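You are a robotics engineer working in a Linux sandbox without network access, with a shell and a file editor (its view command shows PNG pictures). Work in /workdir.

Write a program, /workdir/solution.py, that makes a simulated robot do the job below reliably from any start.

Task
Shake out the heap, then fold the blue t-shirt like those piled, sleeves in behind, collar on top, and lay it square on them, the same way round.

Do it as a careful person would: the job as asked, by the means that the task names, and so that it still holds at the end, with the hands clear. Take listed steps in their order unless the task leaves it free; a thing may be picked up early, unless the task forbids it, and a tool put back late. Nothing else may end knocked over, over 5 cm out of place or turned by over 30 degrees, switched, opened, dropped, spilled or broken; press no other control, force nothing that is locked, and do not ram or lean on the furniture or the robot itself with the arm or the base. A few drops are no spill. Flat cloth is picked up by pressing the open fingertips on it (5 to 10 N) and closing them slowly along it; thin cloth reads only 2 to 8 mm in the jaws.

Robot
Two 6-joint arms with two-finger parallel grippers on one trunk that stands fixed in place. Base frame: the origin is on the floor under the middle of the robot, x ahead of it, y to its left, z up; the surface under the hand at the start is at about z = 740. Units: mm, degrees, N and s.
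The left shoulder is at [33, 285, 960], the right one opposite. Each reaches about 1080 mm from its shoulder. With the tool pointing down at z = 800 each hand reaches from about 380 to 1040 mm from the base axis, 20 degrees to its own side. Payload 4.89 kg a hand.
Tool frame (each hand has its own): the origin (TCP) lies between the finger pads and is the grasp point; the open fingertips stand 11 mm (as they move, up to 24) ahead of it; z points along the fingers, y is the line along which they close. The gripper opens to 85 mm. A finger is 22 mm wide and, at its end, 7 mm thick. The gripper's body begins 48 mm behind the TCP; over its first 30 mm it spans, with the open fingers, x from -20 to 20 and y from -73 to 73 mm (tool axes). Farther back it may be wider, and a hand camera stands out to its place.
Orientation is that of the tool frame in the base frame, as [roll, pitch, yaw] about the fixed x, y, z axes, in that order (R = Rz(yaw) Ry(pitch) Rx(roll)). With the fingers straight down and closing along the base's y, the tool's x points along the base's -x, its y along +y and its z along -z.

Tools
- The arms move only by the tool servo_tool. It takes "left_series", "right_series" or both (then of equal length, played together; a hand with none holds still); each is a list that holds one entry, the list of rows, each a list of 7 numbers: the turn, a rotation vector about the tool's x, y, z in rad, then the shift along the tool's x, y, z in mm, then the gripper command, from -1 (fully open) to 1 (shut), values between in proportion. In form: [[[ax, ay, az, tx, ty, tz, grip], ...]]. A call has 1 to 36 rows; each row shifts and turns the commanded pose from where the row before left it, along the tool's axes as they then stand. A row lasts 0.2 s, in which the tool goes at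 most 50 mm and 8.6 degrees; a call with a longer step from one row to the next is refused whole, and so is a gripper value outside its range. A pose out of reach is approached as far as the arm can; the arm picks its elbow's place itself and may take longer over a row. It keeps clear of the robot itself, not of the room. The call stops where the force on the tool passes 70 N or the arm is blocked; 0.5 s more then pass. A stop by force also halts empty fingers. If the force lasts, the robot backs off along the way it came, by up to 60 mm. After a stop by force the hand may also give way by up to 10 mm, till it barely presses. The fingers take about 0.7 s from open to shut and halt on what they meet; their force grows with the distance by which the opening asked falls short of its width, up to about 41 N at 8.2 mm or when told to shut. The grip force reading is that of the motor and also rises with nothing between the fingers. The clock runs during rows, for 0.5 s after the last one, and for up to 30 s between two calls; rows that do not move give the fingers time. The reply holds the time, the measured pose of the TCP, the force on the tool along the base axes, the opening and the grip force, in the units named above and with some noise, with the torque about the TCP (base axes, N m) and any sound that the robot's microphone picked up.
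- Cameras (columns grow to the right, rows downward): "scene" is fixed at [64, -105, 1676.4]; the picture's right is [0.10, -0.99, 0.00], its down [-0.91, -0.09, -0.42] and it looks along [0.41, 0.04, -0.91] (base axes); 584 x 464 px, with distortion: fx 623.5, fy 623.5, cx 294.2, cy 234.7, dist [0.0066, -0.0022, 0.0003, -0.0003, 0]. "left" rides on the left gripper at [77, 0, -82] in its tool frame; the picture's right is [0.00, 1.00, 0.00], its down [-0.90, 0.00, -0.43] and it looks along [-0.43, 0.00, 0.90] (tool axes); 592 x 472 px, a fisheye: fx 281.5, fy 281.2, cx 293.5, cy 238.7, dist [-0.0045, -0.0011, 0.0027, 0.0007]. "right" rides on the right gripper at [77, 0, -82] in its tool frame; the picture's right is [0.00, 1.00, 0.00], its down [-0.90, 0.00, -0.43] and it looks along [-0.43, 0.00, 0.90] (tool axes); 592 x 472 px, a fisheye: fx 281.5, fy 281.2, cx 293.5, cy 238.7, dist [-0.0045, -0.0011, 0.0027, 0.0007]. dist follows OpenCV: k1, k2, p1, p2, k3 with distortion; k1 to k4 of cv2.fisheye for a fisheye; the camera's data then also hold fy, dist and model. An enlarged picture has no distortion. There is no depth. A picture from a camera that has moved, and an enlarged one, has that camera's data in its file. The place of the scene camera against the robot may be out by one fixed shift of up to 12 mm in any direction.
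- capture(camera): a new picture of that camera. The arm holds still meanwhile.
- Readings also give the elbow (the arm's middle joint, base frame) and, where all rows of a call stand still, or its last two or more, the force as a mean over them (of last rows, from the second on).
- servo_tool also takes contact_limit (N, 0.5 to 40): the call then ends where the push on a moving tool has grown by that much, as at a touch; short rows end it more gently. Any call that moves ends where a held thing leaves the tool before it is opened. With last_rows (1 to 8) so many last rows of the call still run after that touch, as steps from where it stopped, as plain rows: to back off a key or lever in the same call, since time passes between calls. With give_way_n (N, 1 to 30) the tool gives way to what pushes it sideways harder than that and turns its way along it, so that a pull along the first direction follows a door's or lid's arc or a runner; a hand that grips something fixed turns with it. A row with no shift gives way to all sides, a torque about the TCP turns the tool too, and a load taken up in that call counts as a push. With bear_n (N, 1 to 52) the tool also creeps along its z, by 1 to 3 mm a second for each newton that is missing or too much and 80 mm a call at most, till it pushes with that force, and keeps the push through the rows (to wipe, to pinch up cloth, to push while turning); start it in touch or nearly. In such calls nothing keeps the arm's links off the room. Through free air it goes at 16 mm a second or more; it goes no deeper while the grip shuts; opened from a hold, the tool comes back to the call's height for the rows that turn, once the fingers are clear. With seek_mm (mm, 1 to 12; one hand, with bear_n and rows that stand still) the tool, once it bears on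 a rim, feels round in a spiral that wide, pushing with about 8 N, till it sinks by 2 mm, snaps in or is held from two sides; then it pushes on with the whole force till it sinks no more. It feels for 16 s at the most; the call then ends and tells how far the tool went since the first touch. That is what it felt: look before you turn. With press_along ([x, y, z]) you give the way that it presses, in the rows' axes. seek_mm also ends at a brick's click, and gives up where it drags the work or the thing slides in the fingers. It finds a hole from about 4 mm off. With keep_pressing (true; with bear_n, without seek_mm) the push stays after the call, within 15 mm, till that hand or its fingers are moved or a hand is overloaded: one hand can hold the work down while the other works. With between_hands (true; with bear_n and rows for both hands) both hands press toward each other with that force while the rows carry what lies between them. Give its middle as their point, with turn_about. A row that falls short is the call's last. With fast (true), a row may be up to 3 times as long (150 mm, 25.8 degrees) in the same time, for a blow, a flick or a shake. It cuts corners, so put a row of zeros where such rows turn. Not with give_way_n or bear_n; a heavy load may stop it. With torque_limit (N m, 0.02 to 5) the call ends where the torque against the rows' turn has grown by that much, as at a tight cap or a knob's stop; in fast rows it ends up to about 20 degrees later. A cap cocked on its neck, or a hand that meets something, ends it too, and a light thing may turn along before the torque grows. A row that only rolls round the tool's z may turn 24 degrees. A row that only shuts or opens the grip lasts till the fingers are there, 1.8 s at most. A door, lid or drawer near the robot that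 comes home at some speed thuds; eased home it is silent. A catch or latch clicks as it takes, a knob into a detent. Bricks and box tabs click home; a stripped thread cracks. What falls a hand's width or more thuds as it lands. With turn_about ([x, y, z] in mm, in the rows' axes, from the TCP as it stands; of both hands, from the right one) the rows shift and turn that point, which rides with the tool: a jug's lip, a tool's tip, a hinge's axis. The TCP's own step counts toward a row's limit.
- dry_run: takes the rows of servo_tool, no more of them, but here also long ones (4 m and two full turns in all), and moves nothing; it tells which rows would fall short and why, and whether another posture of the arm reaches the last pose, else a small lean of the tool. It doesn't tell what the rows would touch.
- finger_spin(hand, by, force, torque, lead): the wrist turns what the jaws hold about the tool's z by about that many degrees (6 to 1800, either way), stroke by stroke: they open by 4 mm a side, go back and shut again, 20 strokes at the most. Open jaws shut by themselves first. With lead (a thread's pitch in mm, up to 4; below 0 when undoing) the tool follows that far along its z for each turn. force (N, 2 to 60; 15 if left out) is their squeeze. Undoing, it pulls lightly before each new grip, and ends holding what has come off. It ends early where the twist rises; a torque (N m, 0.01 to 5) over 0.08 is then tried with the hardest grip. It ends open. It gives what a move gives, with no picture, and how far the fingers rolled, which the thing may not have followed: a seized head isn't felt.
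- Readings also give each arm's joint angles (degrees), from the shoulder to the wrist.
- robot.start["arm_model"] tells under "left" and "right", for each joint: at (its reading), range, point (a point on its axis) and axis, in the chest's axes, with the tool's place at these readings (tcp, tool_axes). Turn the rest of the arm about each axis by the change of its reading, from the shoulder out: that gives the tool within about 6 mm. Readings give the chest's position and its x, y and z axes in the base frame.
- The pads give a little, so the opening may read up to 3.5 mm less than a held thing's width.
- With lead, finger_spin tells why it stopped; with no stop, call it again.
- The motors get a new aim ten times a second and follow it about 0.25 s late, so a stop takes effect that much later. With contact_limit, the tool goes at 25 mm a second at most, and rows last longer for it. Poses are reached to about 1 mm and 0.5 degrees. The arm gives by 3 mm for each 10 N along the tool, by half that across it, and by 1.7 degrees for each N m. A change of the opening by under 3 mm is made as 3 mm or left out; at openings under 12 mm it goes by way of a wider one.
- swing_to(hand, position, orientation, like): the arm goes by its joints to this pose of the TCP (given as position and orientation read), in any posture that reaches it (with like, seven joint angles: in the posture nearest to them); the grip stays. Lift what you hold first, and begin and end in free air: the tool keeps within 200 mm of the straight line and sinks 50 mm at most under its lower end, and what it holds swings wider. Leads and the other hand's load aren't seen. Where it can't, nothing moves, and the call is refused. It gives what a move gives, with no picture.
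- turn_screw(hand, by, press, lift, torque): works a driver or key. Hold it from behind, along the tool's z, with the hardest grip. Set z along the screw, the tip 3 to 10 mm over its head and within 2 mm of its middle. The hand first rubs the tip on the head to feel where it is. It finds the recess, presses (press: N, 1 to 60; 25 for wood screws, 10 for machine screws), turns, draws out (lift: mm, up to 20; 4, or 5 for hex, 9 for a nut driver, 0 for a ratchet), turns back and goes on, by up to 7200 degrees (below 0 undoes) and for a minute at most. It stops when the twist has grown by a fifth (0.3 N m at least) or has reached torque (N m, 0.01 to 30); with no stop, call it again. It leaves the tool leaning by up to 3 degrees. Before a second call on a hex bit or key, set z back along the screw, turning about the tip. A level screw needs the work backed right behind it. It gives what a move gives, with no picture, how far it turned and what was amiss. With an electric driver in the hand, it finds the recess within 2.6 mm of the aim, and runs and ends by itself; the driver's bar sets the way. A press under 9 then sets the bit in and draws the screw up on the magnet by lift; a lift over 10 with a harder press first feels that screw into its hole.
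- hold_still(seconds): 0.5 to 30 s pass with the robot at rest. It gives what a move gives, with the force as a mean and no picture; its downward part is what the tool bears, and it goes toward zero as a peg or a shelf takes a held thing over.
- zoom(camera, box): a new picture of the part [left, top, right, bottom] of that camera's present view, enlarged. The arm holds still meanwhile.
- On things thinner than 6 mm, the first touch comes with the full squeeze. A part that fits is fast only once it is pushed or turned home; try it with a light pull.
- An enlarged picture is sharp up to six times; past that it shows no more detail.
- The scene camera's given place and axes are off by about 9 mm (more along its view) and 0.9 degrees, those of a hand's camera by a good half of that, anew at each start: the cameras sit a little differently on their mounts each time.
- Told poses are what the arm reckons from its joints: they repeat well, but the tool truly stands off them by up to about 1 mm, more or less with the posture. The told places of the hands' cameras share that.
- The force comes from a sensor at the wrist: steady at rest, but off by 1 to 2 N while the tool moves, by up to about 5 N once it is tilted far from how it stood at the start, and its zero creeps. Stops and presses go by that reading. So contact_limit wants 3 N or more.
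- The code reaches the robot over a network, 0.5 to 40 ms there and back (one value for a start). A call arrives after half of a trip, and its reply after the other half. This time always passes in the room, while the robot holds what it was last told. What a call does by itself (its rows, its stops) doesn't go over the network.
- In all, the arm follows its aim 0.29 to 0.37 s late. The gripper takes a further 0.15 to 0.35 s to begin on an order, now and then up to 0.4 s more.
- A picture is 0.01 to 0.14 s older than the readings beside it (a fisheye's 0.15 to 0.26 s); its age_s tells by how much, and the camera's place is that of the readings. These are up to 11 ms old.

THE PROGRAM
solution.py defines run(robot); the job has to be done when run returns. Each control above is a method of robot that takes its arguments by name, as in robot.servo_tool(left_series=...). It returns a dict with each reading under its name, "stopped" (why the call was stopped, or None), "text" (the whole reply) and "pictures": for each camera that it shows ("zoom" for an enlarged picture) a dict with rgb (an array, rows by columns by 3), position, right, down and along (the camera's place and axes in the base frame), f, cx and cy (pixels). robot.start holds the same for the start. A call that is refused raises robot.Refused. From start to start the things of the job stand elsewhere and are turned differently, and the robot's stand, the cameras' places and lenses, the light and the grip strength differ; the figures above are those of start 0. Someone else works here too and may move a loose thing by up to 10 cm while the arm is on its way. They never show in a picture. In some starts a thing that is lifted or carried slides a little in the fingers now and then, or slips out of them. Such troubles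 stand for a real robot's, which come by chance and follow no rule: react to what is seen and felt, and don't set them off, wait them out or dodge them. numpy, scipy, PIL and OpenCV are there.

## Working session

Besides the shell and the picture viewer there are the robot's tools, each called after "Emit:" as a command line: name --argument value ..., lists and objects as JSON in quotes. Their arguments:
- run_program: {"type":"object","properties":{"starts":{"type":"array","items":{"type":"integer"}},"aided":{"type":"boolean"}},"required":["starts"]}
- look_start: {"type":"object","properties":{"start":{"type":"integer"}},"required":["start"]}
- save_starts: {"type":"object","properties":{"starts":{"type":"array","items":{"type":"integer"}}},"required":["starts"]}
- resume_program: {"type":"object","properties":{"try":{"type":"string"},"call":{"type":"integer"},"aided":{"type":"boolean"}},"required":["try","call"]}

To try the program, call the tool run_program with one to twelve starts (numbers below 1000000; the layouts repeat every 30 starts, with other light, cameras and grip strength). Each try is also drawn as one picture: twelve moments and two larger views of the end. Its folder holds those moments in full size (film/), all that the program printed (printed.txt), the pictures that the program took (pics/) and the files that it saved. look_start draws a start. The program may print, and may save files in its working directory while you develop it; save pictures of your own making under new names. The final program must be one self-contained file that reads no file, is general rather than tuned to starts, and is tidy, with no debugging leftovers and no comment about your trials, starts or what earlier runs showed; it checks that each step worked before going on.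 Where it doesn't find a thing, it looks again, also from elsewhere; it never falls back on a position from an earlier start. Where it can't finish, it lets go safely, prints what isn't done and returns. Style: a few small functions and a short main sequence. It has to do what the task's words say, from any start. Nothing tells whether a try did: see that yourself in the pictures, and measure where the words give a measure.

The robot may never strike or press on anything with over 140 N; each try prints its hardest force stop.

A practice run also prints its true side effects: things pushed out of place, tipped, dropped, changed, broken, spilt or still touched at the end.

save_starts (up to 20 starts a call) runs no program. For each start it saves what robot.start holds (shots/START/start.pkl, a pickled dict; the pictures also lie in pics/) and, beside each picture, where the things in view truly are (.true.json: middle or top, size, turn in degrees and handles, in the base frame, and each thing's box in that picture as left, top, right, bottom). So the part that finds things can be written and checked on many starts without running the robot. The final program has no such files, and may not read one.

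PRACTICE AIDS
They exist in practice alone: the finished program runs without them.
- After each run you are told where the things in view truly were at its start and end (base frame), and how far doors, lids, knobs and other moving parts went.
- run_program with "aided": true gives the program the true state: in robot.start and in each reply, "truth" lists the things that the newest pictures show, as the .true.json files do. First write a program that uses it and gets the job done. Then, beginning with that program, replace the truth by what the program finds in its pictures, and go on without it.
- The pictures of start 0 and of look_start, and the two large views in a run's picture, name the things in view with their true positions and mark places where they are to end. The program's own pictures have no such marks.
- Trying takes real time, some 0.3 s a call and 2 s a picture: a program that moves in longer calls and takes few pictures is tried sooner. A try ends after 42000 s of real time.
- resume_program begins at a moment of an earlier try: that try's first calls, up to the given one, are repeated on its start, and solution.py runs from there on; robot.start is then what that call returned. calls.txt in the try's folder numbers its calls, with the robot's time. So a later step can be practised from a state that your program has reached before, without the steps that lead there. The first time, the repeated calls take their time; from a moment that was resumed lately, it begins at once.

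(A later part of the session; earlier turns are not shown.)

View /workdir/out/m.png

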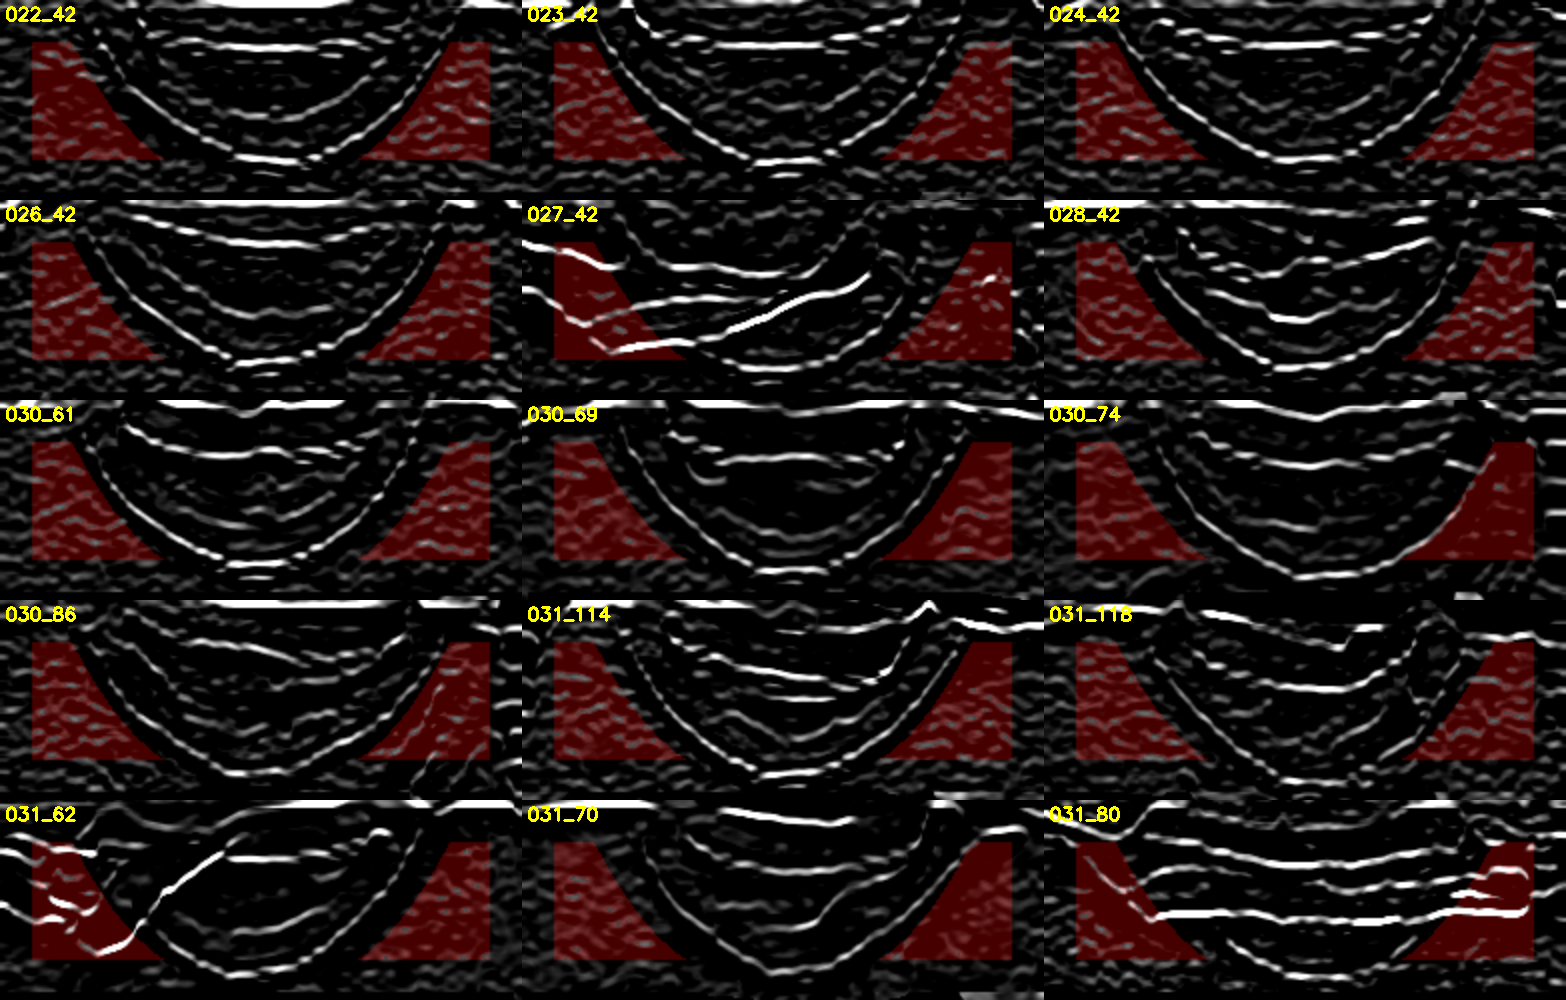

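```bash
cd /workdir; ls; ls dev; wc -l dev/p*.py; cat dev/mk.sh
```

```text
dev
out
pics
runs
shots
solution.py
start0
bak028
bak030
cache
debug.py
e1.py
e10.py
e11.py
e2.py
e3.py
e4.py
e5.py
e6.py
e7.py
e8.py
e9.py
fv.py
gap.py
gap2.py
geo.py
k1.py
k2.py
kin.py
lay.py
layouts.py
lib0.py
lib1.py
looks.py
m2.py
m3.py
m4.py
m5.py
m6.py
m7.py
m8.py
m9.py
mall.sh
mk.sh
mkr.sh
mock.py
mont.py
mont2.py
mr.py
old_p1c.py
old_p1d.py
old_p3c.py
old_p3d.py
old_p3e.py
old_p4.py
old_p4b.py
old_p4c.py
old_p4d.py
old_p4e.py
old_p4f.py
old_p4g.py
p1_arms.py
p2_see.py
p3_shirt.py
p4_do.py
p5_main.py
pk.py
r0.py
r1.py
r2.py
r3.py
r4.py
show.py
sol_021.py
st.py
t1.py
t10.py
t11.py
t12.py
t13.py
t14.py
t15.py
t16.py
t17.py
t18.py
t19.py
t2.py
t20.py
t21.py
t22.py
t3.py
t4.py
t5.py
t6.py
t7.py
t8.py
t9.py
tc.py
tv.py
v.py
vv.py
  207 dev/p1_arms.py
  201 dev/p2_see.py
  207 dev/p3_shirt.py
  378 dev/p4_do.py
  142 dev/p5_main.py
   25 dev/pk.py
 1160 total
# dev build: mk.sh [extra file]; final build: mk.sh final
cd /workdir/dev
if [ "$1" = final ]; then cat p1_arms.py p2_see.py p3_shirt.py p4_do.py p5_main.py | grep -v '#DBG' > ../solution.py
else cat p1_arms.py p2_see.py p3_shirt.py p4_do.py p5_main.py debug.py $1 > ../solution.py; fi
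```

```bash
cd /workdir; cat dev/p1_arms.py
```

```text
"""Shake out the t-shirt, fold it like those on the pile and lay it on them."""
import cv2
import numpy as np
from scipy.spatial import cKDTree
from scipy.spatial.transform import Rotation

TABLE = 740.0
LEFT, RIGHT = HANDS = ("left", "right")
SIDE = {LEFT: 1, RIGHT: -1}
ARM_BASE = {LEFT: np.array([60.0, 420.0, 960.0]), RIGHT: np.array([60.0, -420.0, 960.0])}
TIP = 24.0          # shut fingertips ahead of the TCP
WRIST = 266.0       # wrist behind the shut fingertips
OPEN = 85.0
CAMERA = 77.0       # camera beside the TCP
GIVE = 0.3          # mm that the arm yields to each newton
BITE = 50.0         # opening with which flat cloth is pinched
THIN = 0.4          # least opening that shows cloth between the fingers
TAUT = 1.5          # pull between the hands at which cloth is taut
DROP = 530.0        # height from which the shirt hangs clear of the table by one side
WIDTH, LENGTH = 276.0, 377.0    # the folded shirt
ROLL = 6.0          # cloth taken up by the turn of a fold
VIEWS = 540, 680, 440   # x of the places from which the whole table is looked over
STEPS = 28          # steps after which the job is given up; it takes nine if all goes well


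class Trouble(Exception):
    """A step did not work; the hands let go and the shirt is looked at anew."""


def unit(degrees):
    a = np.radians(degrees)
    return np.array([np.cos(a), np.sin(a)])


def bearing(v):
    return np.degrees(np.arctan2(v[1], v[0]))


def across(v):
    """v turned a quarter to the left."""
    return np.stack([-v[..., 1], v[..., 0]], -1)


# ---------------------------------------------------------------- the arms
# A pose is [x, y, z of the shut fingertips, yaw, lean towards x, lean towards y].

def attitude(p):
    lean = Rotation.from_rotvec([p[5], -p[4], 0], degrees=True)
    return lean * Rotation.from_euler("ZY", [p[3], 180], degrees=True)


def heading(hand, xy):
    """Bearing of the plane in which the arm reaches for xy."""
    d = np.asarray(xy)[:2] - ARM_BASE[hand][:2]
    return bearing(d) + SIDE[hand] * np.degrees(np.arcsin(min(1, 134 / np.hypot(*d))))


def extension(hand, tip, leans):
    """Distance from shoulder to wrist for each lean of the fingers."""
    along = Rotation.from_rotvec(np.c_[leans[:, 1], -leans[:, 0], 0 * leans[:, 0]], degrees=True).apply([0, 0, -1])
    w = tip - WRIST * along - ARM_BASE[hand]
    r = np.maximum(np.hypot(w[:, 0], w[:, 1]), 135)
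    plane = np.arctan2(w[:, 1], w[:, 0]) + SIDE[hand] * np.arcsin(134 / r)
    pitch = np.arctan2(along[:, 0] * np.cos(plane) + along[:, 1] * np.sin(plane), -along[:, 2])
    return np.hypot(np.sqrt(r * r - 134 ** 2) - 100 * np.cos(pitch), w[:, 2] - 100 * np.sin(pitch))


def pose(hand, xy, z, yaw, level=False, lean=np.zeros(2)):
    """Fingers down, leaning no more than reach asks; `level` keeps both tips equally high."""
    tip = np.array([xy[0], xy[1], z], float)
    plane = heading(hand, tip)
    yaw = np.clip(yaw, plane - 168, plane + 168)
    more = np.arange(-34.0, 35) if level else np.arange(-30.0, 100)
    leans = lean + more[:, None] * unit(yaw if level else plane) - level * (lean @ unit(yaw + 90)) * unit(yaw + 90)
    reach = extension(hand, tip, leans)
    strain = np.maximum(reach - 785, 0) + np.maximum(270 - reach, 0)
    return np.r_[tip, yaw, leans[np.argmin(strain + 0.3 * np.abs(more))]]


def level_yaw(hand, xy, yaw):
    """The yaw nearest to this one at which the hand reaches xy with both fingertips on the table."""
    for share in np.linspace(0, 1, 7):
        nearer = yaw + share * ((heading(hand, xy) - yaw + 90) % 180 - 90)
        p = pose(hand, xy, TABLE + 30, nearer, level=True)
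        if extension(hand, p[:3], p[None, 4:])[0] < 788:
            break
    return nearer


def radius(hand, xy):
    return np.linalg.norm(xy - ARM_BASE[hand][:2], axis=-1)


def within(hand, xy, most):
    """The point nearest to xy within this radius of the arm's base."""
    return xy - (xy - ARM_BASE[hand][:2]) * max(1 - most / radius(hand, xy), 0)


def farthest(hand, y, radius):
    """The greatest x at this y within `radius` of the arm's base."""
    base = ARM_BASE[hand]
    return base[0] + np.sqrt(max(radius ** 2 - (y - base[1]) ** 2, 0))


class Arms:
    def __init__(self, robot):
        self.robot, self.reading = robot, robot.start
        self.opening = {h: OPEN if self.width(h) > 12 else 0.0 for h in HANDS}
        self.pose = {h: self.measured(h) for h in HANDS}
        self.corner = np.full(2, np.inf)
        self.mount = {h: np.zeros(3) for h in HANDS}

    def poses(self, places, level=False):
        """A pose for each hand's (xy, z, yaw). Wrists lean away from each other, the trunk and the walls."""
        apart, most = np.zeros(2), {h: 0.0 if radius(h, place[0]) > 900 else 32.0 for h, place in places.items()}
        x, y = places[LEFT][0] if LEFT in places else (0, 0)
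        outward = np.clip((470 - x) / 4, 0, 50) * np.clip((-y - 60) / 160, 0, 1)
        for _ in range(4):
            result = {}
            for h, (xy, z, yaw) in places.items():
                lean = -SIDE[h] * unit(bearing(apart)) * min(np.linalg.norm(apart), most[h])
                lean += np.clip((xy - self.corner + [115, 90]) / [2, 4.5], 0, [30, 16]) - [outward, 0]
                result[h] = pose(h, xy, z, yaw, level, lean)
            if len(result) == 2:
                gap = np.subtract(*(result[h][:2] - attitude(result[h]).apply([0, 0, WRIST])[:2] for h in HANDS))
                apart += unit(bearing(gap)) * max(245 + 35 * (0 in most.values()) - np.linalg.norm(gap), 0) / 9
        return result

    def width(self, hand):
        return self.reading[hand + "_grip_width"]

    def holds(self, hand, least=THIN):
        return self.opening[hand] == 0 and self.width(hand) > least

    def force(self, hand):
        return np.array(self.reading[hand + "_force"], float)

    def tool(self, hand):
        turn = Rotation.from_euler("xyz", self.reading[hand + "_orientation"], degrees=True)
        return np.array(self.reading[hand + "_position"], float), turn

    def measured(self, hand):
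        tcp, turn = self.tool(hand)
        along = turn.apply([0, 0, 1])
        lean = unit(bearing(along)) * np.degrees(np.arccos(np.clip(-along[2], -1, 1)))
        upright = Rotation.from_rotvec([-lean[1], lean[0], 0], degrees=True) * turn
        plane = heading(hand, tcp)
        yaw = plane + (bearing(upright.apply([-1, 0, 0])) - plane + 180) % 360 - 180
        return np.r_[tcp + TIP * along, yaw, lean]

    def rows(self, hand, track):
        at, turn = self.tool(hand)
        last, rows = self.pose[hand], []
        for p, opening in track:
            step = np.zeros(6)
            if not np.array_equal(p, last):
                aim = attitude(p)
                tcp = p[:3] - aim.apply([0, 0, TIP])
                step = np.r_[(turn.inv() * aim).as_rotvec(), turn.inv().apply(tcp - at)]
                at, turn, last = tcp, aim, p
            rows.append([*step.tolist(), float(1 - 2 * opening / OPEN)])
        return rows

    def go(self, *legs):
        """Each leg is a dict: a pose for left and right, `grip` ({hand: opening}), `step` (mm a row)."""
        now, opening = dict(self.pose), dict(self.opening)
        hands = [h for h in HANDS if any(h in leg or h in leg.get("grip", ()) for leg in legs)]
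        tracks = {h: [] for h in hands}
        for leg in legs:
            opening.update(leg.get("grip", {}))
            gap = {h: leg.get(h, now[h]) - now[h] for h in hands}
            n = max(max(np.linalg.norm(g[:3]) / leg.get("step", 90), np.linalg.norm(g[3:]) / 18)
                    for g in gap.values())
            n = max(1, int(np.ceil(n - 0.1)))
            for h in hands:
                tracks[h] += [(now[h] + gap[h] * (k / n), opening[h]) for k in range(1, n + 1)]
                now[h] = tracks[h][-1][0]
        for first in range(0, len(tracks[hands[0]]), 36):
            self.play({h: t[first:first + 36] for h, t in tracks.items()})

    def play(self, tracks):
        series = {h + "_series": [self.rows(h, t)] for h, t in tracks.items()}
        try:
            self.reading = self.robot.servo_tool(**series, fast=True)
        except self.robot.Refused as why:
            self.pose = {h: self.measured(h) for h in HANDS}
            raise Trouble(f"a move was refused: {why}")
        stopped = self.reading["stopped"]
        if any(np.linalg.norm((self.measured(h) - track[-1][0])[:3]) > 40 for h, track in tracks.items()):
            stopped = stopped or "an arm fell short of its aim"
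        for h, track in tracks.items():
            self.pose[h], self.opening[h] = track[-1]
            if stopped or np.linalg.norm((self.measured(h) - self.pose[h])[:3]) > 4:
                self.pose[h] = self.measured(h)
            if stopped:
                self.opening[h] = min(self.width(h), OPEN) if self.width(h) > 12 else 0.0
        if stopped:
            raise Trouble(stopped)

    def picture(self, camera):
        pic = self.robot.capture(camera=camera)["pictures"][camera]
        if camera == "scene": return pic  #DBG
        return dict(pic, position=pic["position"] + self.tool(camera)[1].apply(self.mount[camera]))

    def pictures(self):
        return [self.picture(h) for h in HANDS]
```

```bash
cd /workdir; cat dev/p2_see.py
```

```text
# ---------------------------------------------------------------- seeing

CELL = 2.0
WOOD = -0.41        # blueness of the table
GRID = np.stack(np.meshgrid(np.arange(100, 1300, CELL), np.arange(-860, 940, CELL), indexing="ij"), -1)

# Half of the flat shirt's outline: mm to the side of its middle, mm down from the collar.
COLLAR, SHOULDER, ARMPIT, HEM = (80, 0), (207, 66), (234, 275), (230, 677)
BODY = [[(-80, 0), (-40, 20), (40, 20), COLLAR, SHOULDER], [(234, 295), (232, 480)]]
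SLEEVES = [[SHOULDER, (368, 177), (283, 280), ARMPIT]], [[SHOULDER, (339, 219), (281, 305), (234, 288)]]
PRINT = 186
CORNER = [[(231, 540), HEM, (90, 677)]]
FOLDED = [(0, 8), (70, 0), (85, 14), (137, 22), (137, 352), (0, 352)]


def project(pic, points):
    """Pixel of each point in a hand's fisheye picture, and whether it lies in view."""
    d = points - np.asarray(pic["position"])
    x, y, z = d @ np.asarray(pic["right"]), d @ np.asarray(pic["down"]), d @ np.asarray(pic["along"])
    r = np.hypot(x, y) + 1e-9
    angle = np.arctan2(r, z)
    scale = angle * np.polyval([*pic["dist"][::-1], 1], angle ** 2) / r
    u, v = pic["cx"] + pic["f"] * x * scale, pic["cy"] + pic["fy"] * y * scale
    rows, columns = pic["rgb"].shape[:2]
    return u, v, (angle < 1.0) & (u > 1) & (v > 1) & (u < columns - 2) & (v < rows - 2)


def blueness(pic):
    """log(blue / red), balanced on the wood; nan on the dark fingers."""
    rgb = cv2.GaussianBlur(np.asarray(pic["rgb"], np.float32), (0, 0), 0.7) + 3
    blue, bright = np.log(rgb[..., 2] / rgb[..., 0]), rgb.max(2)
    wood = (blue < -0.2) & (bright > 90)
    if wood.sum() > 3000:
        blue -= np.median(blue[wood]) - WOOD
    dark = (bright < 0.3 * np.percentile(bright, 90)) & (blue < 0.55)
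    blue[cv2.dilate(cv2.morphologyEx(dark.astype("u1"), cv2.MORPH_OPEN, disc(4)), disc(4)) > 0] = np.nan
    return blue


def disc(mm):
    return cv2.getStructuringElement(cv2.MORPH_ELLIPSE, (2 * int(mm / CELL) + 1,) * 2)


def plan(pics, z):
    """Blueness of the plane at height z on GRID, from the picture that sees each place best."""
    points = np.dstack([GRID[::4, ::4], np.full(GRID[::4, ::4].shape[:2], z)])
    fine = [(np.indices(GRID.shape[:2])[k] / 4).astype("f4") for k in (1, 0)]
    total, weights = 0, 0
    for pic in pics:
        u, v, seen = project(pic, points)
        worth = seen * (np.linalg.norm(points - np.asarray(pic["position"]), axis=2) / 500) ** -16
        u, v, worth = (cv2.remap(a.astype("f4"), *fine, cv2.INTER_LINEAR) for a in (u, v, worth))
        blue = cv2.remap(blueness(pic), u, v, cv2.INTER_LINEAR, borderValue=np.nan)
        worth[np.isnan(blue)] = 0
        total, weights = total + np.nan_to_num(blue) * worth, weights + worth
    return np.where(weights > 0, total / np.maximum(weights, 1e-30), np.nan)


def largest(mask):
    count, labels, stats, _ = cv2.connectedComponentsWithStats(mask.astype("u1"))
    return labels == 1 + np.argmax(stats[1:, cv2.CC_STAT_AREA]) if count > 1 else labels > 0


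def filled(mask):
    outlines, _ = cv2.findContours(mask.astype("u1"), cv2.RETR_EXTERNAL, cv2.CHAIN_APPROX_NONE)
    return cv2.drawContours(np.zeros(mask.shape, "u1"), outlines, -1, 1, -1) > 0


def blue_parts(blue):
    core = cv2.morphologyEx((blue > 0.45).astype("u1"), cv2.MORPH_OPEN, disc(4))
    return (cv2.dilate(core, disc(4)) > 0) & (blue > 0.12)


def lettering(blue, mask):
    """The points of the pale print that lie within a mask of cloth."""
    shade = cv2.medianBlur((np.nan_to_num(blue, nan=1).clip(0, 1) * 255).astype("u1"), 31) / 255
    return GRID[(cv2.erode(mask.astype("u1"), disc(8)) > 0) & (blue < shade - 0.3)]


def rim(mask, blue):
    """Points and outward normals of the mask's outline where it borders on wood."""
    outlines, _ = cv2.findContours(mask.astype("u1"), cv2.RETR_EXTERNAL, cv2.CHAIN_APPROX_NONE)
    j, i = np.vstack([o[::2, 0] for o in outlines]).T
    slope = np.stack([g[i, j] for g in np.gradient(cv2.GaussianBlur(mask.astype("f4"), (0, 0), 2.5))], -1)
    normals = -slope / (np.linalg.norm(slope, axis=1, keepdims=True) + 1e-9)
    points = GRID[i, j] + normals * CELL / 2
    real = at(blue, points + 7 * normals) < -0.1
    return points[real], normals[real]


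def at(chart, points):
    cells = np.clip(np.round((points - GRID[0, 0]) / CELL).astype(int), 0, np.array(chart.shape) - 1)
    return chart[cells[..., 0], cells[..., 1]]


def turned(points, degrees):
    c, s = unit(degrees)
    return np.asarray(points, float) @ np.array([[c, s], [-s, c]])


def pattern(lines, side=1):
    """Points and outward normals along lines of corners, in a frame whose x points to the collar."""
    lines = [np.array([(-down, side * out) for out, down in line], float) for line in lines]
    points, normals = [], []
    for a, b in (pair for line in lines for pair in zip(line, line[1:])):
        length = np.linalg.norm(b - a)
        n = int(np.ceil(length / 12))
        points += [a + (b - a) * (k + 0.5) / n for k in range(n)]
        normals += [-side * across((b - a) / length)] * n
    return np.array(points), np.array(normals)


class Match:
    """A pattern drawn onto an outline: its origin, the bearing of its x and the share of it that fits."""

    def __init__(self, edge, shape, centre, angle):
        points, normals = edge
        tree, middle = cKDTree(np.c_[points, 14 * normals]), shape[0].mean(0)
        for limit in (25, 20, 16, 13, 11, 11, 11):
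            own, facing = turned(shape[0] - middle, angle), turned(shape[1], angle)
            distance, k = tree.query(np.c_[centre + own, 14 * facing])
            fits = distance < limit
            lever = np.c_[facing, np.sum(across(own) * facing, 1) / 100][fits]
            off = np.sum((points[k] - centre - own) * facing, 1)[fits]
            shift = np.linalg.solve(lever.T @ lever + 0.3 * np.eye(3), lever.T @ off)
            centre, angle = centre + shift[:2], angle + np.degrees(shift[2] / 100)
        self.origin, self.angle = centre - turned(middle, angle), angle
        self.share, self.misfit = fits.mean(), np.minimum(distance, 11).mean()

    def place(self, out, down):
        return self.origin + turned(np.stack([-np.asarray(down), out], -1), self.angle)


def matches(edge, shape, angles, about=None, count=8):
    """The likeliest places of a pattern on an outline, found by votes."""
    points, normals = edge[0][::2], edge[1][::2]
    peaks = []
    for angle in angles if len(points) > 20 else ():
        i, j = np.nonzero(normals @ turned(shape[1], angle).T > 0.93)
        votes = points[i] - turned(shape[0] - shape[0].mean(0), angle)[j]
        if about is not None:
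            votes = votes[np.linalg.norm(votes - about, axis=1) < 110]
        box = np.histogram2d(*votes.T, bins=(120, 180), range=((100, 1300), (-860, 940)))[0]
        box = cv2.GaussianBlur(box, (3, 3), 0.8)
        k = np.unravel_index(np.argmax(box), box.shape)
        peaks.append((-box[k], angle, GRID[0, 0] + 10 * np.array(k) + 5))
    return [Match(edge, shape, centre, angle) for _, angle, centre in sorted(peaks)[:count]]


class Pile:
    """The folded shirts: middle, bearing of the collar, size and height of the top."""

    def __init__(self, pic, about=None, top=TABLE + 45):
        blue = plan([pic], top - 6)
        self.mask = mask = filled(blue_parts(blue))
        if not mask.any():
            raise Trouble("the pile is not in view")
        edge, shape = rim(mask, blue), [np.vstack(a) for a in zip(pattern([FOLDED]), pattern([FOLDED], -1))]
        found = matches(edge, shape, range(0, 360, 4), about)
        found += [Match(edge, shape, m.origin + turned(shape[0].mean(0), m.angle), m.angle + 180) for m in found]
        best = min(found, key=lambda m: m.misfit, default=None)
        if best is None or best.share < 0.5:
            raise Trouble("the pile is not in view")
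        self.angle, self.top, self.share = (best.angle + 180) % 360 - 180, top, best.share
        points, normals = turned(edge[0] - best.origin, -best.angle), turned(edge[1], -best.angle)

        def side(axis, sign, expected):
            own = points[(sign * normals[:, axis] > 0.8) & (np.abs(points[:, axis] - expected) < 15)
                         & (np.abs(points - [-FOLDED[-1][1] / 2, 0]) < 200).all(1), axis]
            return sign * np.percentile(sign * own, 85 if expected == 0 else 50) if len(own) > 10 else expected

        half, length = FOLDED[-2]
        collar, fold, left, right = side(0, 1, 0), side(0, -1, -length), side(1, 1, half), side(1, -1, -half)
        self.length, self.width = collar - fold, left - right
        self.centre = best.place((left + right) / 2, -(collar + fold) / 2)
        self.left = self.centre[1] + np.abs(unit(self.angle)[::-1]) @ [self.length, self.width] / 2
        self.print = self.print_on(blue, mask)

    def print_on(self, blue, mask):
        """The lettering on top, in the pile's own axes."""
        points = lettering(blue, mask)
        return turned(points[self.covers(points, 0)] - self.centre, -self.angle)

    def is_topped(self, pic):
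        """Whether a shirt now lies face up and square on the pile, with nothing hanging over its edges."""
        blue = plan([pic], self.top + 4)
        mask = filled(blue_parts(blue))
        new = GRID[mask & (cv2.dilate(self.mask.astype("u1"), disc(4)) == 0)]
        over, text = np.sum(self.covers(new, 90) & ~self.covers(new, 25)) * CELL ** 2, self.print_on(blue, mask)
        note("topped", "over", over, "print", len(self.print), len(text), self.print.mean(0), len(text) and text.mean(0))  #DBG
        if over > 120 or len(text) < 0.6 * len(self.print):
            return False
        slope = np.polyfit(text[:, 1], text[:, 0], 1)[0]
        note("slope", slope)  #DBG
        return abs(slope) < 0.12 and (np.abs(text.mean(0) - [LENGTH / 2 - PRINT - 2, 0]) < [20, 25]).all()

    def covers(self, points, margin):
        own = np.abs(turned(points - self.centre, -self.angle))
        return (own[..., 0] < self.length / 2 + margin) & (own[..., 1] < self.width / 2 + margin)
```

```bash
cd /workdir; cat dev/p3_shirt.py
```

```text
class Bench:
    """The table's edges and the pile."""

    def __init__(self, pics):
        blue = plan(pics, TABLE)
        wood = cv2.morphologyEx((blue < -0.2).astype("u1"), cv2.MORPH_OPEN, disc(10)) > 0
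        wood &= largest(cv2.dilate((wood | blue_parts(blue)).astype("u1"), disc(6)))
        xs, ys = GRID[wood.sum(1) * CELL > 200, 0, 0], GRID[0, wood.sum(0) * CELL > 200, 1]
        if not len(xs) or not len(ys):
            raise Trouble("the table is not in view")
        self.near, self.far, self.left = xs[0], xs[-1], ys[-1]
        self.pile = Pile(pics[-1])

    def workable(self, points):
        """Whether the fingers can come down on the table at these points."""
        x, y = points[..., 0], points[..., 1]
        return ((x > max(self.near + 22, 325)) & (x < self.far - 88) & (y < self.left - 14)
                & (radius(LEFT, points) > 285) & (radius(RIGHT, points) > 285) & ~self.pile.covers(points, 42))


class Shirt:
    """The loose shirt as seen from above."""

    def __init__(self, pics, bench, z=TABLE + 5):
        self.bench, self.blue = bench, plan(pics, z)
        off = np.maximum.reduce([GRID[..., 0] - bench.far, GRID[..., 1] - bench.left, bench.near - GRID[..., 0]])
        self.blue[bench.pile.covers(GRID, 22) | (off > 70)] = np.nan
        parts = blue_parts(self.blue)
        self.blue[(off > -12) & ~parts] = WOOD
        self.mask = filled(largest(cv2.morphologyEx(parts.astype("u1"), cv2.MORPH_CLOSE, disc(6))))
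        self.points = GRID[self.mask]
        self.area = len(self.points) * CELL ** 2
        if self.area < 15000:
            raise Trouble("the shirt is not in view")
        self.edge = rim(self.mask, self.blue)
        self.depth = cv2.distanceTransform(self.mask.astype("u1"), cv2.DIST_L2, 5) * CELL
        self.lettering = lettering(self.blue, self.mask)

    def middle(self):
        """The point of the cloth nearest to its middle that is clear of the pile."""
        inside = GRID[self.depth >= min(16, self.depth.max())]
        return inside[np.argmin(np.linalg.norm(inside - self.points.mean(0), axis=1)
                                + 1e4 * self.bench.pile.covers(inside, 42))]

    def tip(self, hand, score):
        """The point in reach, a little inside the outline, at which `score` is highest."""
        inside = GRID[self.depth >= 16]
        inside = inside[self.bench.workable(inside) & (radius(hand, inside) < 1000)]
        if not len(inside):
            raise Trouble("the shirt lies out of reach")
        return inside[np.argmax(score(inside))]

    def axis(self):
        """The direction, to the left, of the outline's longest chord, and its length."""
        hull = cv2.convexHull(self.points.astype("f4"))[:, 0]
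        chords = (hull[:, None] - hull).reshape(-1, 2)
        chord = chords[np.argmax(np.linalg.norm(chords, axis=1))]
        return unit((bearing(chord) + 20) % 180 - 20), np.linalg.norm(chord)

    def last_cloth(self, start, way, inset):
        """Going from `start` along `way`: the point that lies `inset` before the cloth ends."""
        line = start + np.arange(0, 160.0)[:, None] * way
        return line[np.argmin(np.r_[at(self.mask, line[:-1]), False])] - inset * way

    def collar(self, start, up):
        """Where the line from `start` along `up` is level with the top of the collar."""
        along, aside = turned(self.points - start, -bearing(up)).T
        return start + up * (np.sort(np.where(np.abs(aside) < 130, along, 0))[-25] + 2)

    def neck(self, start, up):
        """The top of the collar, midway between the sides of the folded body."""
        top = self.collar(start, up)
        along, aside = turned(self.points - top, -bearing(up)).T
        slices = [aside[np.abs(along + down) < 4] for down in range(60, 240, 20)]
        shift = np.median([(s.max() + s.min()) / 2 if len(s) else 0 for s in slices])
        return top + across(up) * np.clip(shift, -35, 35)

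    def flanks(self):
        """The sides of the shirt that lie flat from collar to armpit, the clearest first."""
        found = []
        for side in (1, -1):
            shapes = [pattern(BODY + sleeve, side) for sleeve in SLEEVES]
            fits = [Flank(self, m, side) for s in shapes for m in matches(self.edge, s, range(0, 360, 6), count=5)]
            found += sorted(fits, key=lambda f: -f.score)[:1]
        return sorted(found, key=lambda f: -f.score)

    def free_side(self):
        """Shoulder and hem corner of the near side of a shirt that lies doubled from collar to hem, or None."""
        shapes = [pattern([[(150, 36)] + sleeve[0]]) for sleeve in SLEEVES]
        fits = [m for shape in shapes for m in matches(self.edge, shape, range(30, 85, 6), count=4)]
        sleeve = min(fits, key=lambda m: m.misfit, default=None)
        if sleeve is None or sleeve.share < 0.72:
            return None
        due, top = sleeve.place(*HEM), sleeve.place(205, 80)
        corner = self.tip(RIGHT, lambda p: p @ unit(sleeve.angle + 150) - 1e4 * (np.linalg.norm(p - due, axis=1) > 240))
        if 460 < np.linalg.norm(corner - sleeve.place(355, 195)) < 590:
            return {LEFT: self.tip(LEFT, lambda p: -np.linalg.norm(p - top, axis=1)), RIGHT: corner}


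def loose_shirt(pics, bench, z=TABLE + 5):
    """The shirt beside the pile, or None if these pictures show none."""
    try:
        return Shirt(pics, bench, z)
    except Trouble:
        return None


class Flank:
    """One side of the shirt: shoulder, sleeve and side seam, and the hem's corner if it lies square."""

    def __init__(self, shirt, match, side):
        self.shirt, self.side, share, body = shirt, side, match.share, pattern(BODY, side)
        self.match = match = Match(shirt.edge, body, match.origin + turned(body[0].mean(0), match.angle), match.angle)
        self.up, self.out = unit(match.angle), side * unit(match.angle + 90)
        out, down = np.meshgrid(np.arange(0, 200, 20), np.arange(90, 500, 20))
        self.score = (share + match.share) / 2 - 2 * np.mean(at(shirt.blue, match.place(side * out, down)) < -0.1)
        shape = pattern(CORNER, side)
        expected = match.origin + turned(shape[0].mean(0), match.angle)
        corners = matches(shirt.edge, shape, match.angle + np.arange(-18, 19, 6), expected, 3)
        self.corner = min(corners, key=lambda m: m.misfit, default=None)
        own = turned(shirt.lettering - match.origin, -match.angle)
        self.lettering = np.sum((np.abs(own[:, 0] + PRINT) < 45) & (np.abs(own[:, 1]) < 110)) * CELL ** 2

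    def square(self):
        if self.corner is None or self.corner.share < 0.75:
            return False
        seam = self.corner.place(self.side * HEM[0], HEM[1]) - self.match.place(self.side * ARMPIT[0], ARMPIT[1])
        return abs(np.linalg.norm(seam) - HEM[1] + ARMPIT[1]) < 40 and abs(seam @ self.out) < 45

    def shoulder(self, out):
        return self.shirt.last_cloth(self.match.place(self.side * out, 100), self.up, 20)

    def hem(self, out):
        return self.shirt.last_cloth(self.corner.place(self.side * out, HEM[1] - 60), -unit(self.corner.angle), 20)

    def hem_corner(self):
        """The corner between side seam and hem, if there is one near its due place."""
        due = self.match.place(self.side * HEM[0], HEM[1])
        corner = self.shirt.tip(RIGHT, lambda p: p @ (0.5 * self.out - self.up)
                                - 1e4 * (np.linalg.norm(p - due, axis=1) > 170))
        return corner if np.linalg.norm(corner - due) <= 170 else None

    def sleeve(self):
        """The outermost point of the sleeve at which the left hand can pinch it, or None."""
        points = self.match.place(self.side * np.array([332, 318, 305, 290, 275]), [186, 190, 190, 175, 155])
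        points = points[(at(self.shirt.depth, points) > 14) & self.shirt.bench.workable(points)]
        return min(points, key=lambda p: max(radius(LEFT, p), 950), default=None)

    def crease(self):
        """The ends, at shoulder and hem, of the fold on the other side, if it is straight and in its place."""
        up, left = turned(self.shirt.points - self.match.origin, -self.match.angle).T
        stations = np.linspace(60, 635, 30)
        out = np.array([np.max(-self.side * left[np.abs(up + s) < 4], initial=0) for s in stations]) + CELL / 2
        line = robust_line(stations, out)
        ends = self.match.place(-self.side * np.polyval(line, [50, 650]), [50, 650])
        halves = np.polyval(line, 50), (self.corner.place(self.side * HEM[0], 650) - ends[1]) @ self.out - HEM[0]
        wave = np.abs(out - np.polyval(line, stations)).max()
        note("crease", np.array(halves), wave)  #DBG
        return ends if wave < 14 and (np.abs(np.subtract(halves, WIDTH / 2)) < [18, 25]).all() else None


class Strip:
    """The shirt with both sides folded in and its collar to the left, measured along its length.

    It points along the middle between its sides or, if `boxed`, along the smallest box round it."""

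    def __init__(self, shirt, boxed=False):
        self.shirt, centre = shirt, shirt.points.mean(0)
        along, aside = turned(shirt.points - centre, -90).T
        stations = np.linspace(along.max() - 60, along.min() + 35, 40)
        slices = [aside[np.abs(along - s) < 4] for s in stations]
        sides = np.array([(s.max(), s.min()) if len(s) else (0, 0) for s in slices]).T
        lines = [robust_line(stations, side) for side in sides]
        self.bulge = max(np.max(sign * (s - np.polyval(k, stations))) for sign, s, k in zip((1, -1), sides, lines))
        self.widths = np.polyval(lines[0] - lines[1], stations[[0, -1]]) + CELL
        slope, offset = (lines[0] + lines[1]) / 2
        self.up = unit(box_bearing(shirt.points) if boxed else 90 + np.degrees(np.arctan(slope)))
        self.collar = shirt.collar(centre - [offset, 0], self.up)
        points, normals = shirt.edge
        down, out = (self.collar - points) @ self.up, (points - self.collar) @ across(self.up)
        on = (normals @ self.up < -0.8) & (np.abs(out) < 115) & (down > 100)
        slope, self.length = robust_line(out[on], down[on]) if on.sum() > 12 else (0, down.max())
        self.skew = abs(slope) * self.widths[1] / 2

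    def neat(self, length):
        return (abs(self.length - length) < 0.04 * length and (np.abs(self.widths - WIDTH - 6) < 24).all()
                and self.bulge < 13 and self.skew < 14)

    def place(self, out, down):
        return self.collar - down * self.up + out * across(self.up)


def box_bearing(points):
    def area(angle):
        return np.prod(np.diff(np.percentile(turned(points, -angle), [0.5, 99.5], axis=0), axis=0))

    return min(np.arange(75, 105, 0.25), key=area)


def robust_line(x, y):
    weights = np.ones(len(x))
    for _ in range(8):
        line = np.polyfit(x, y, 1, w=weights)
        weights = 1 / np.hypot(y - np.polyval(line, x), 3)
    return line
```

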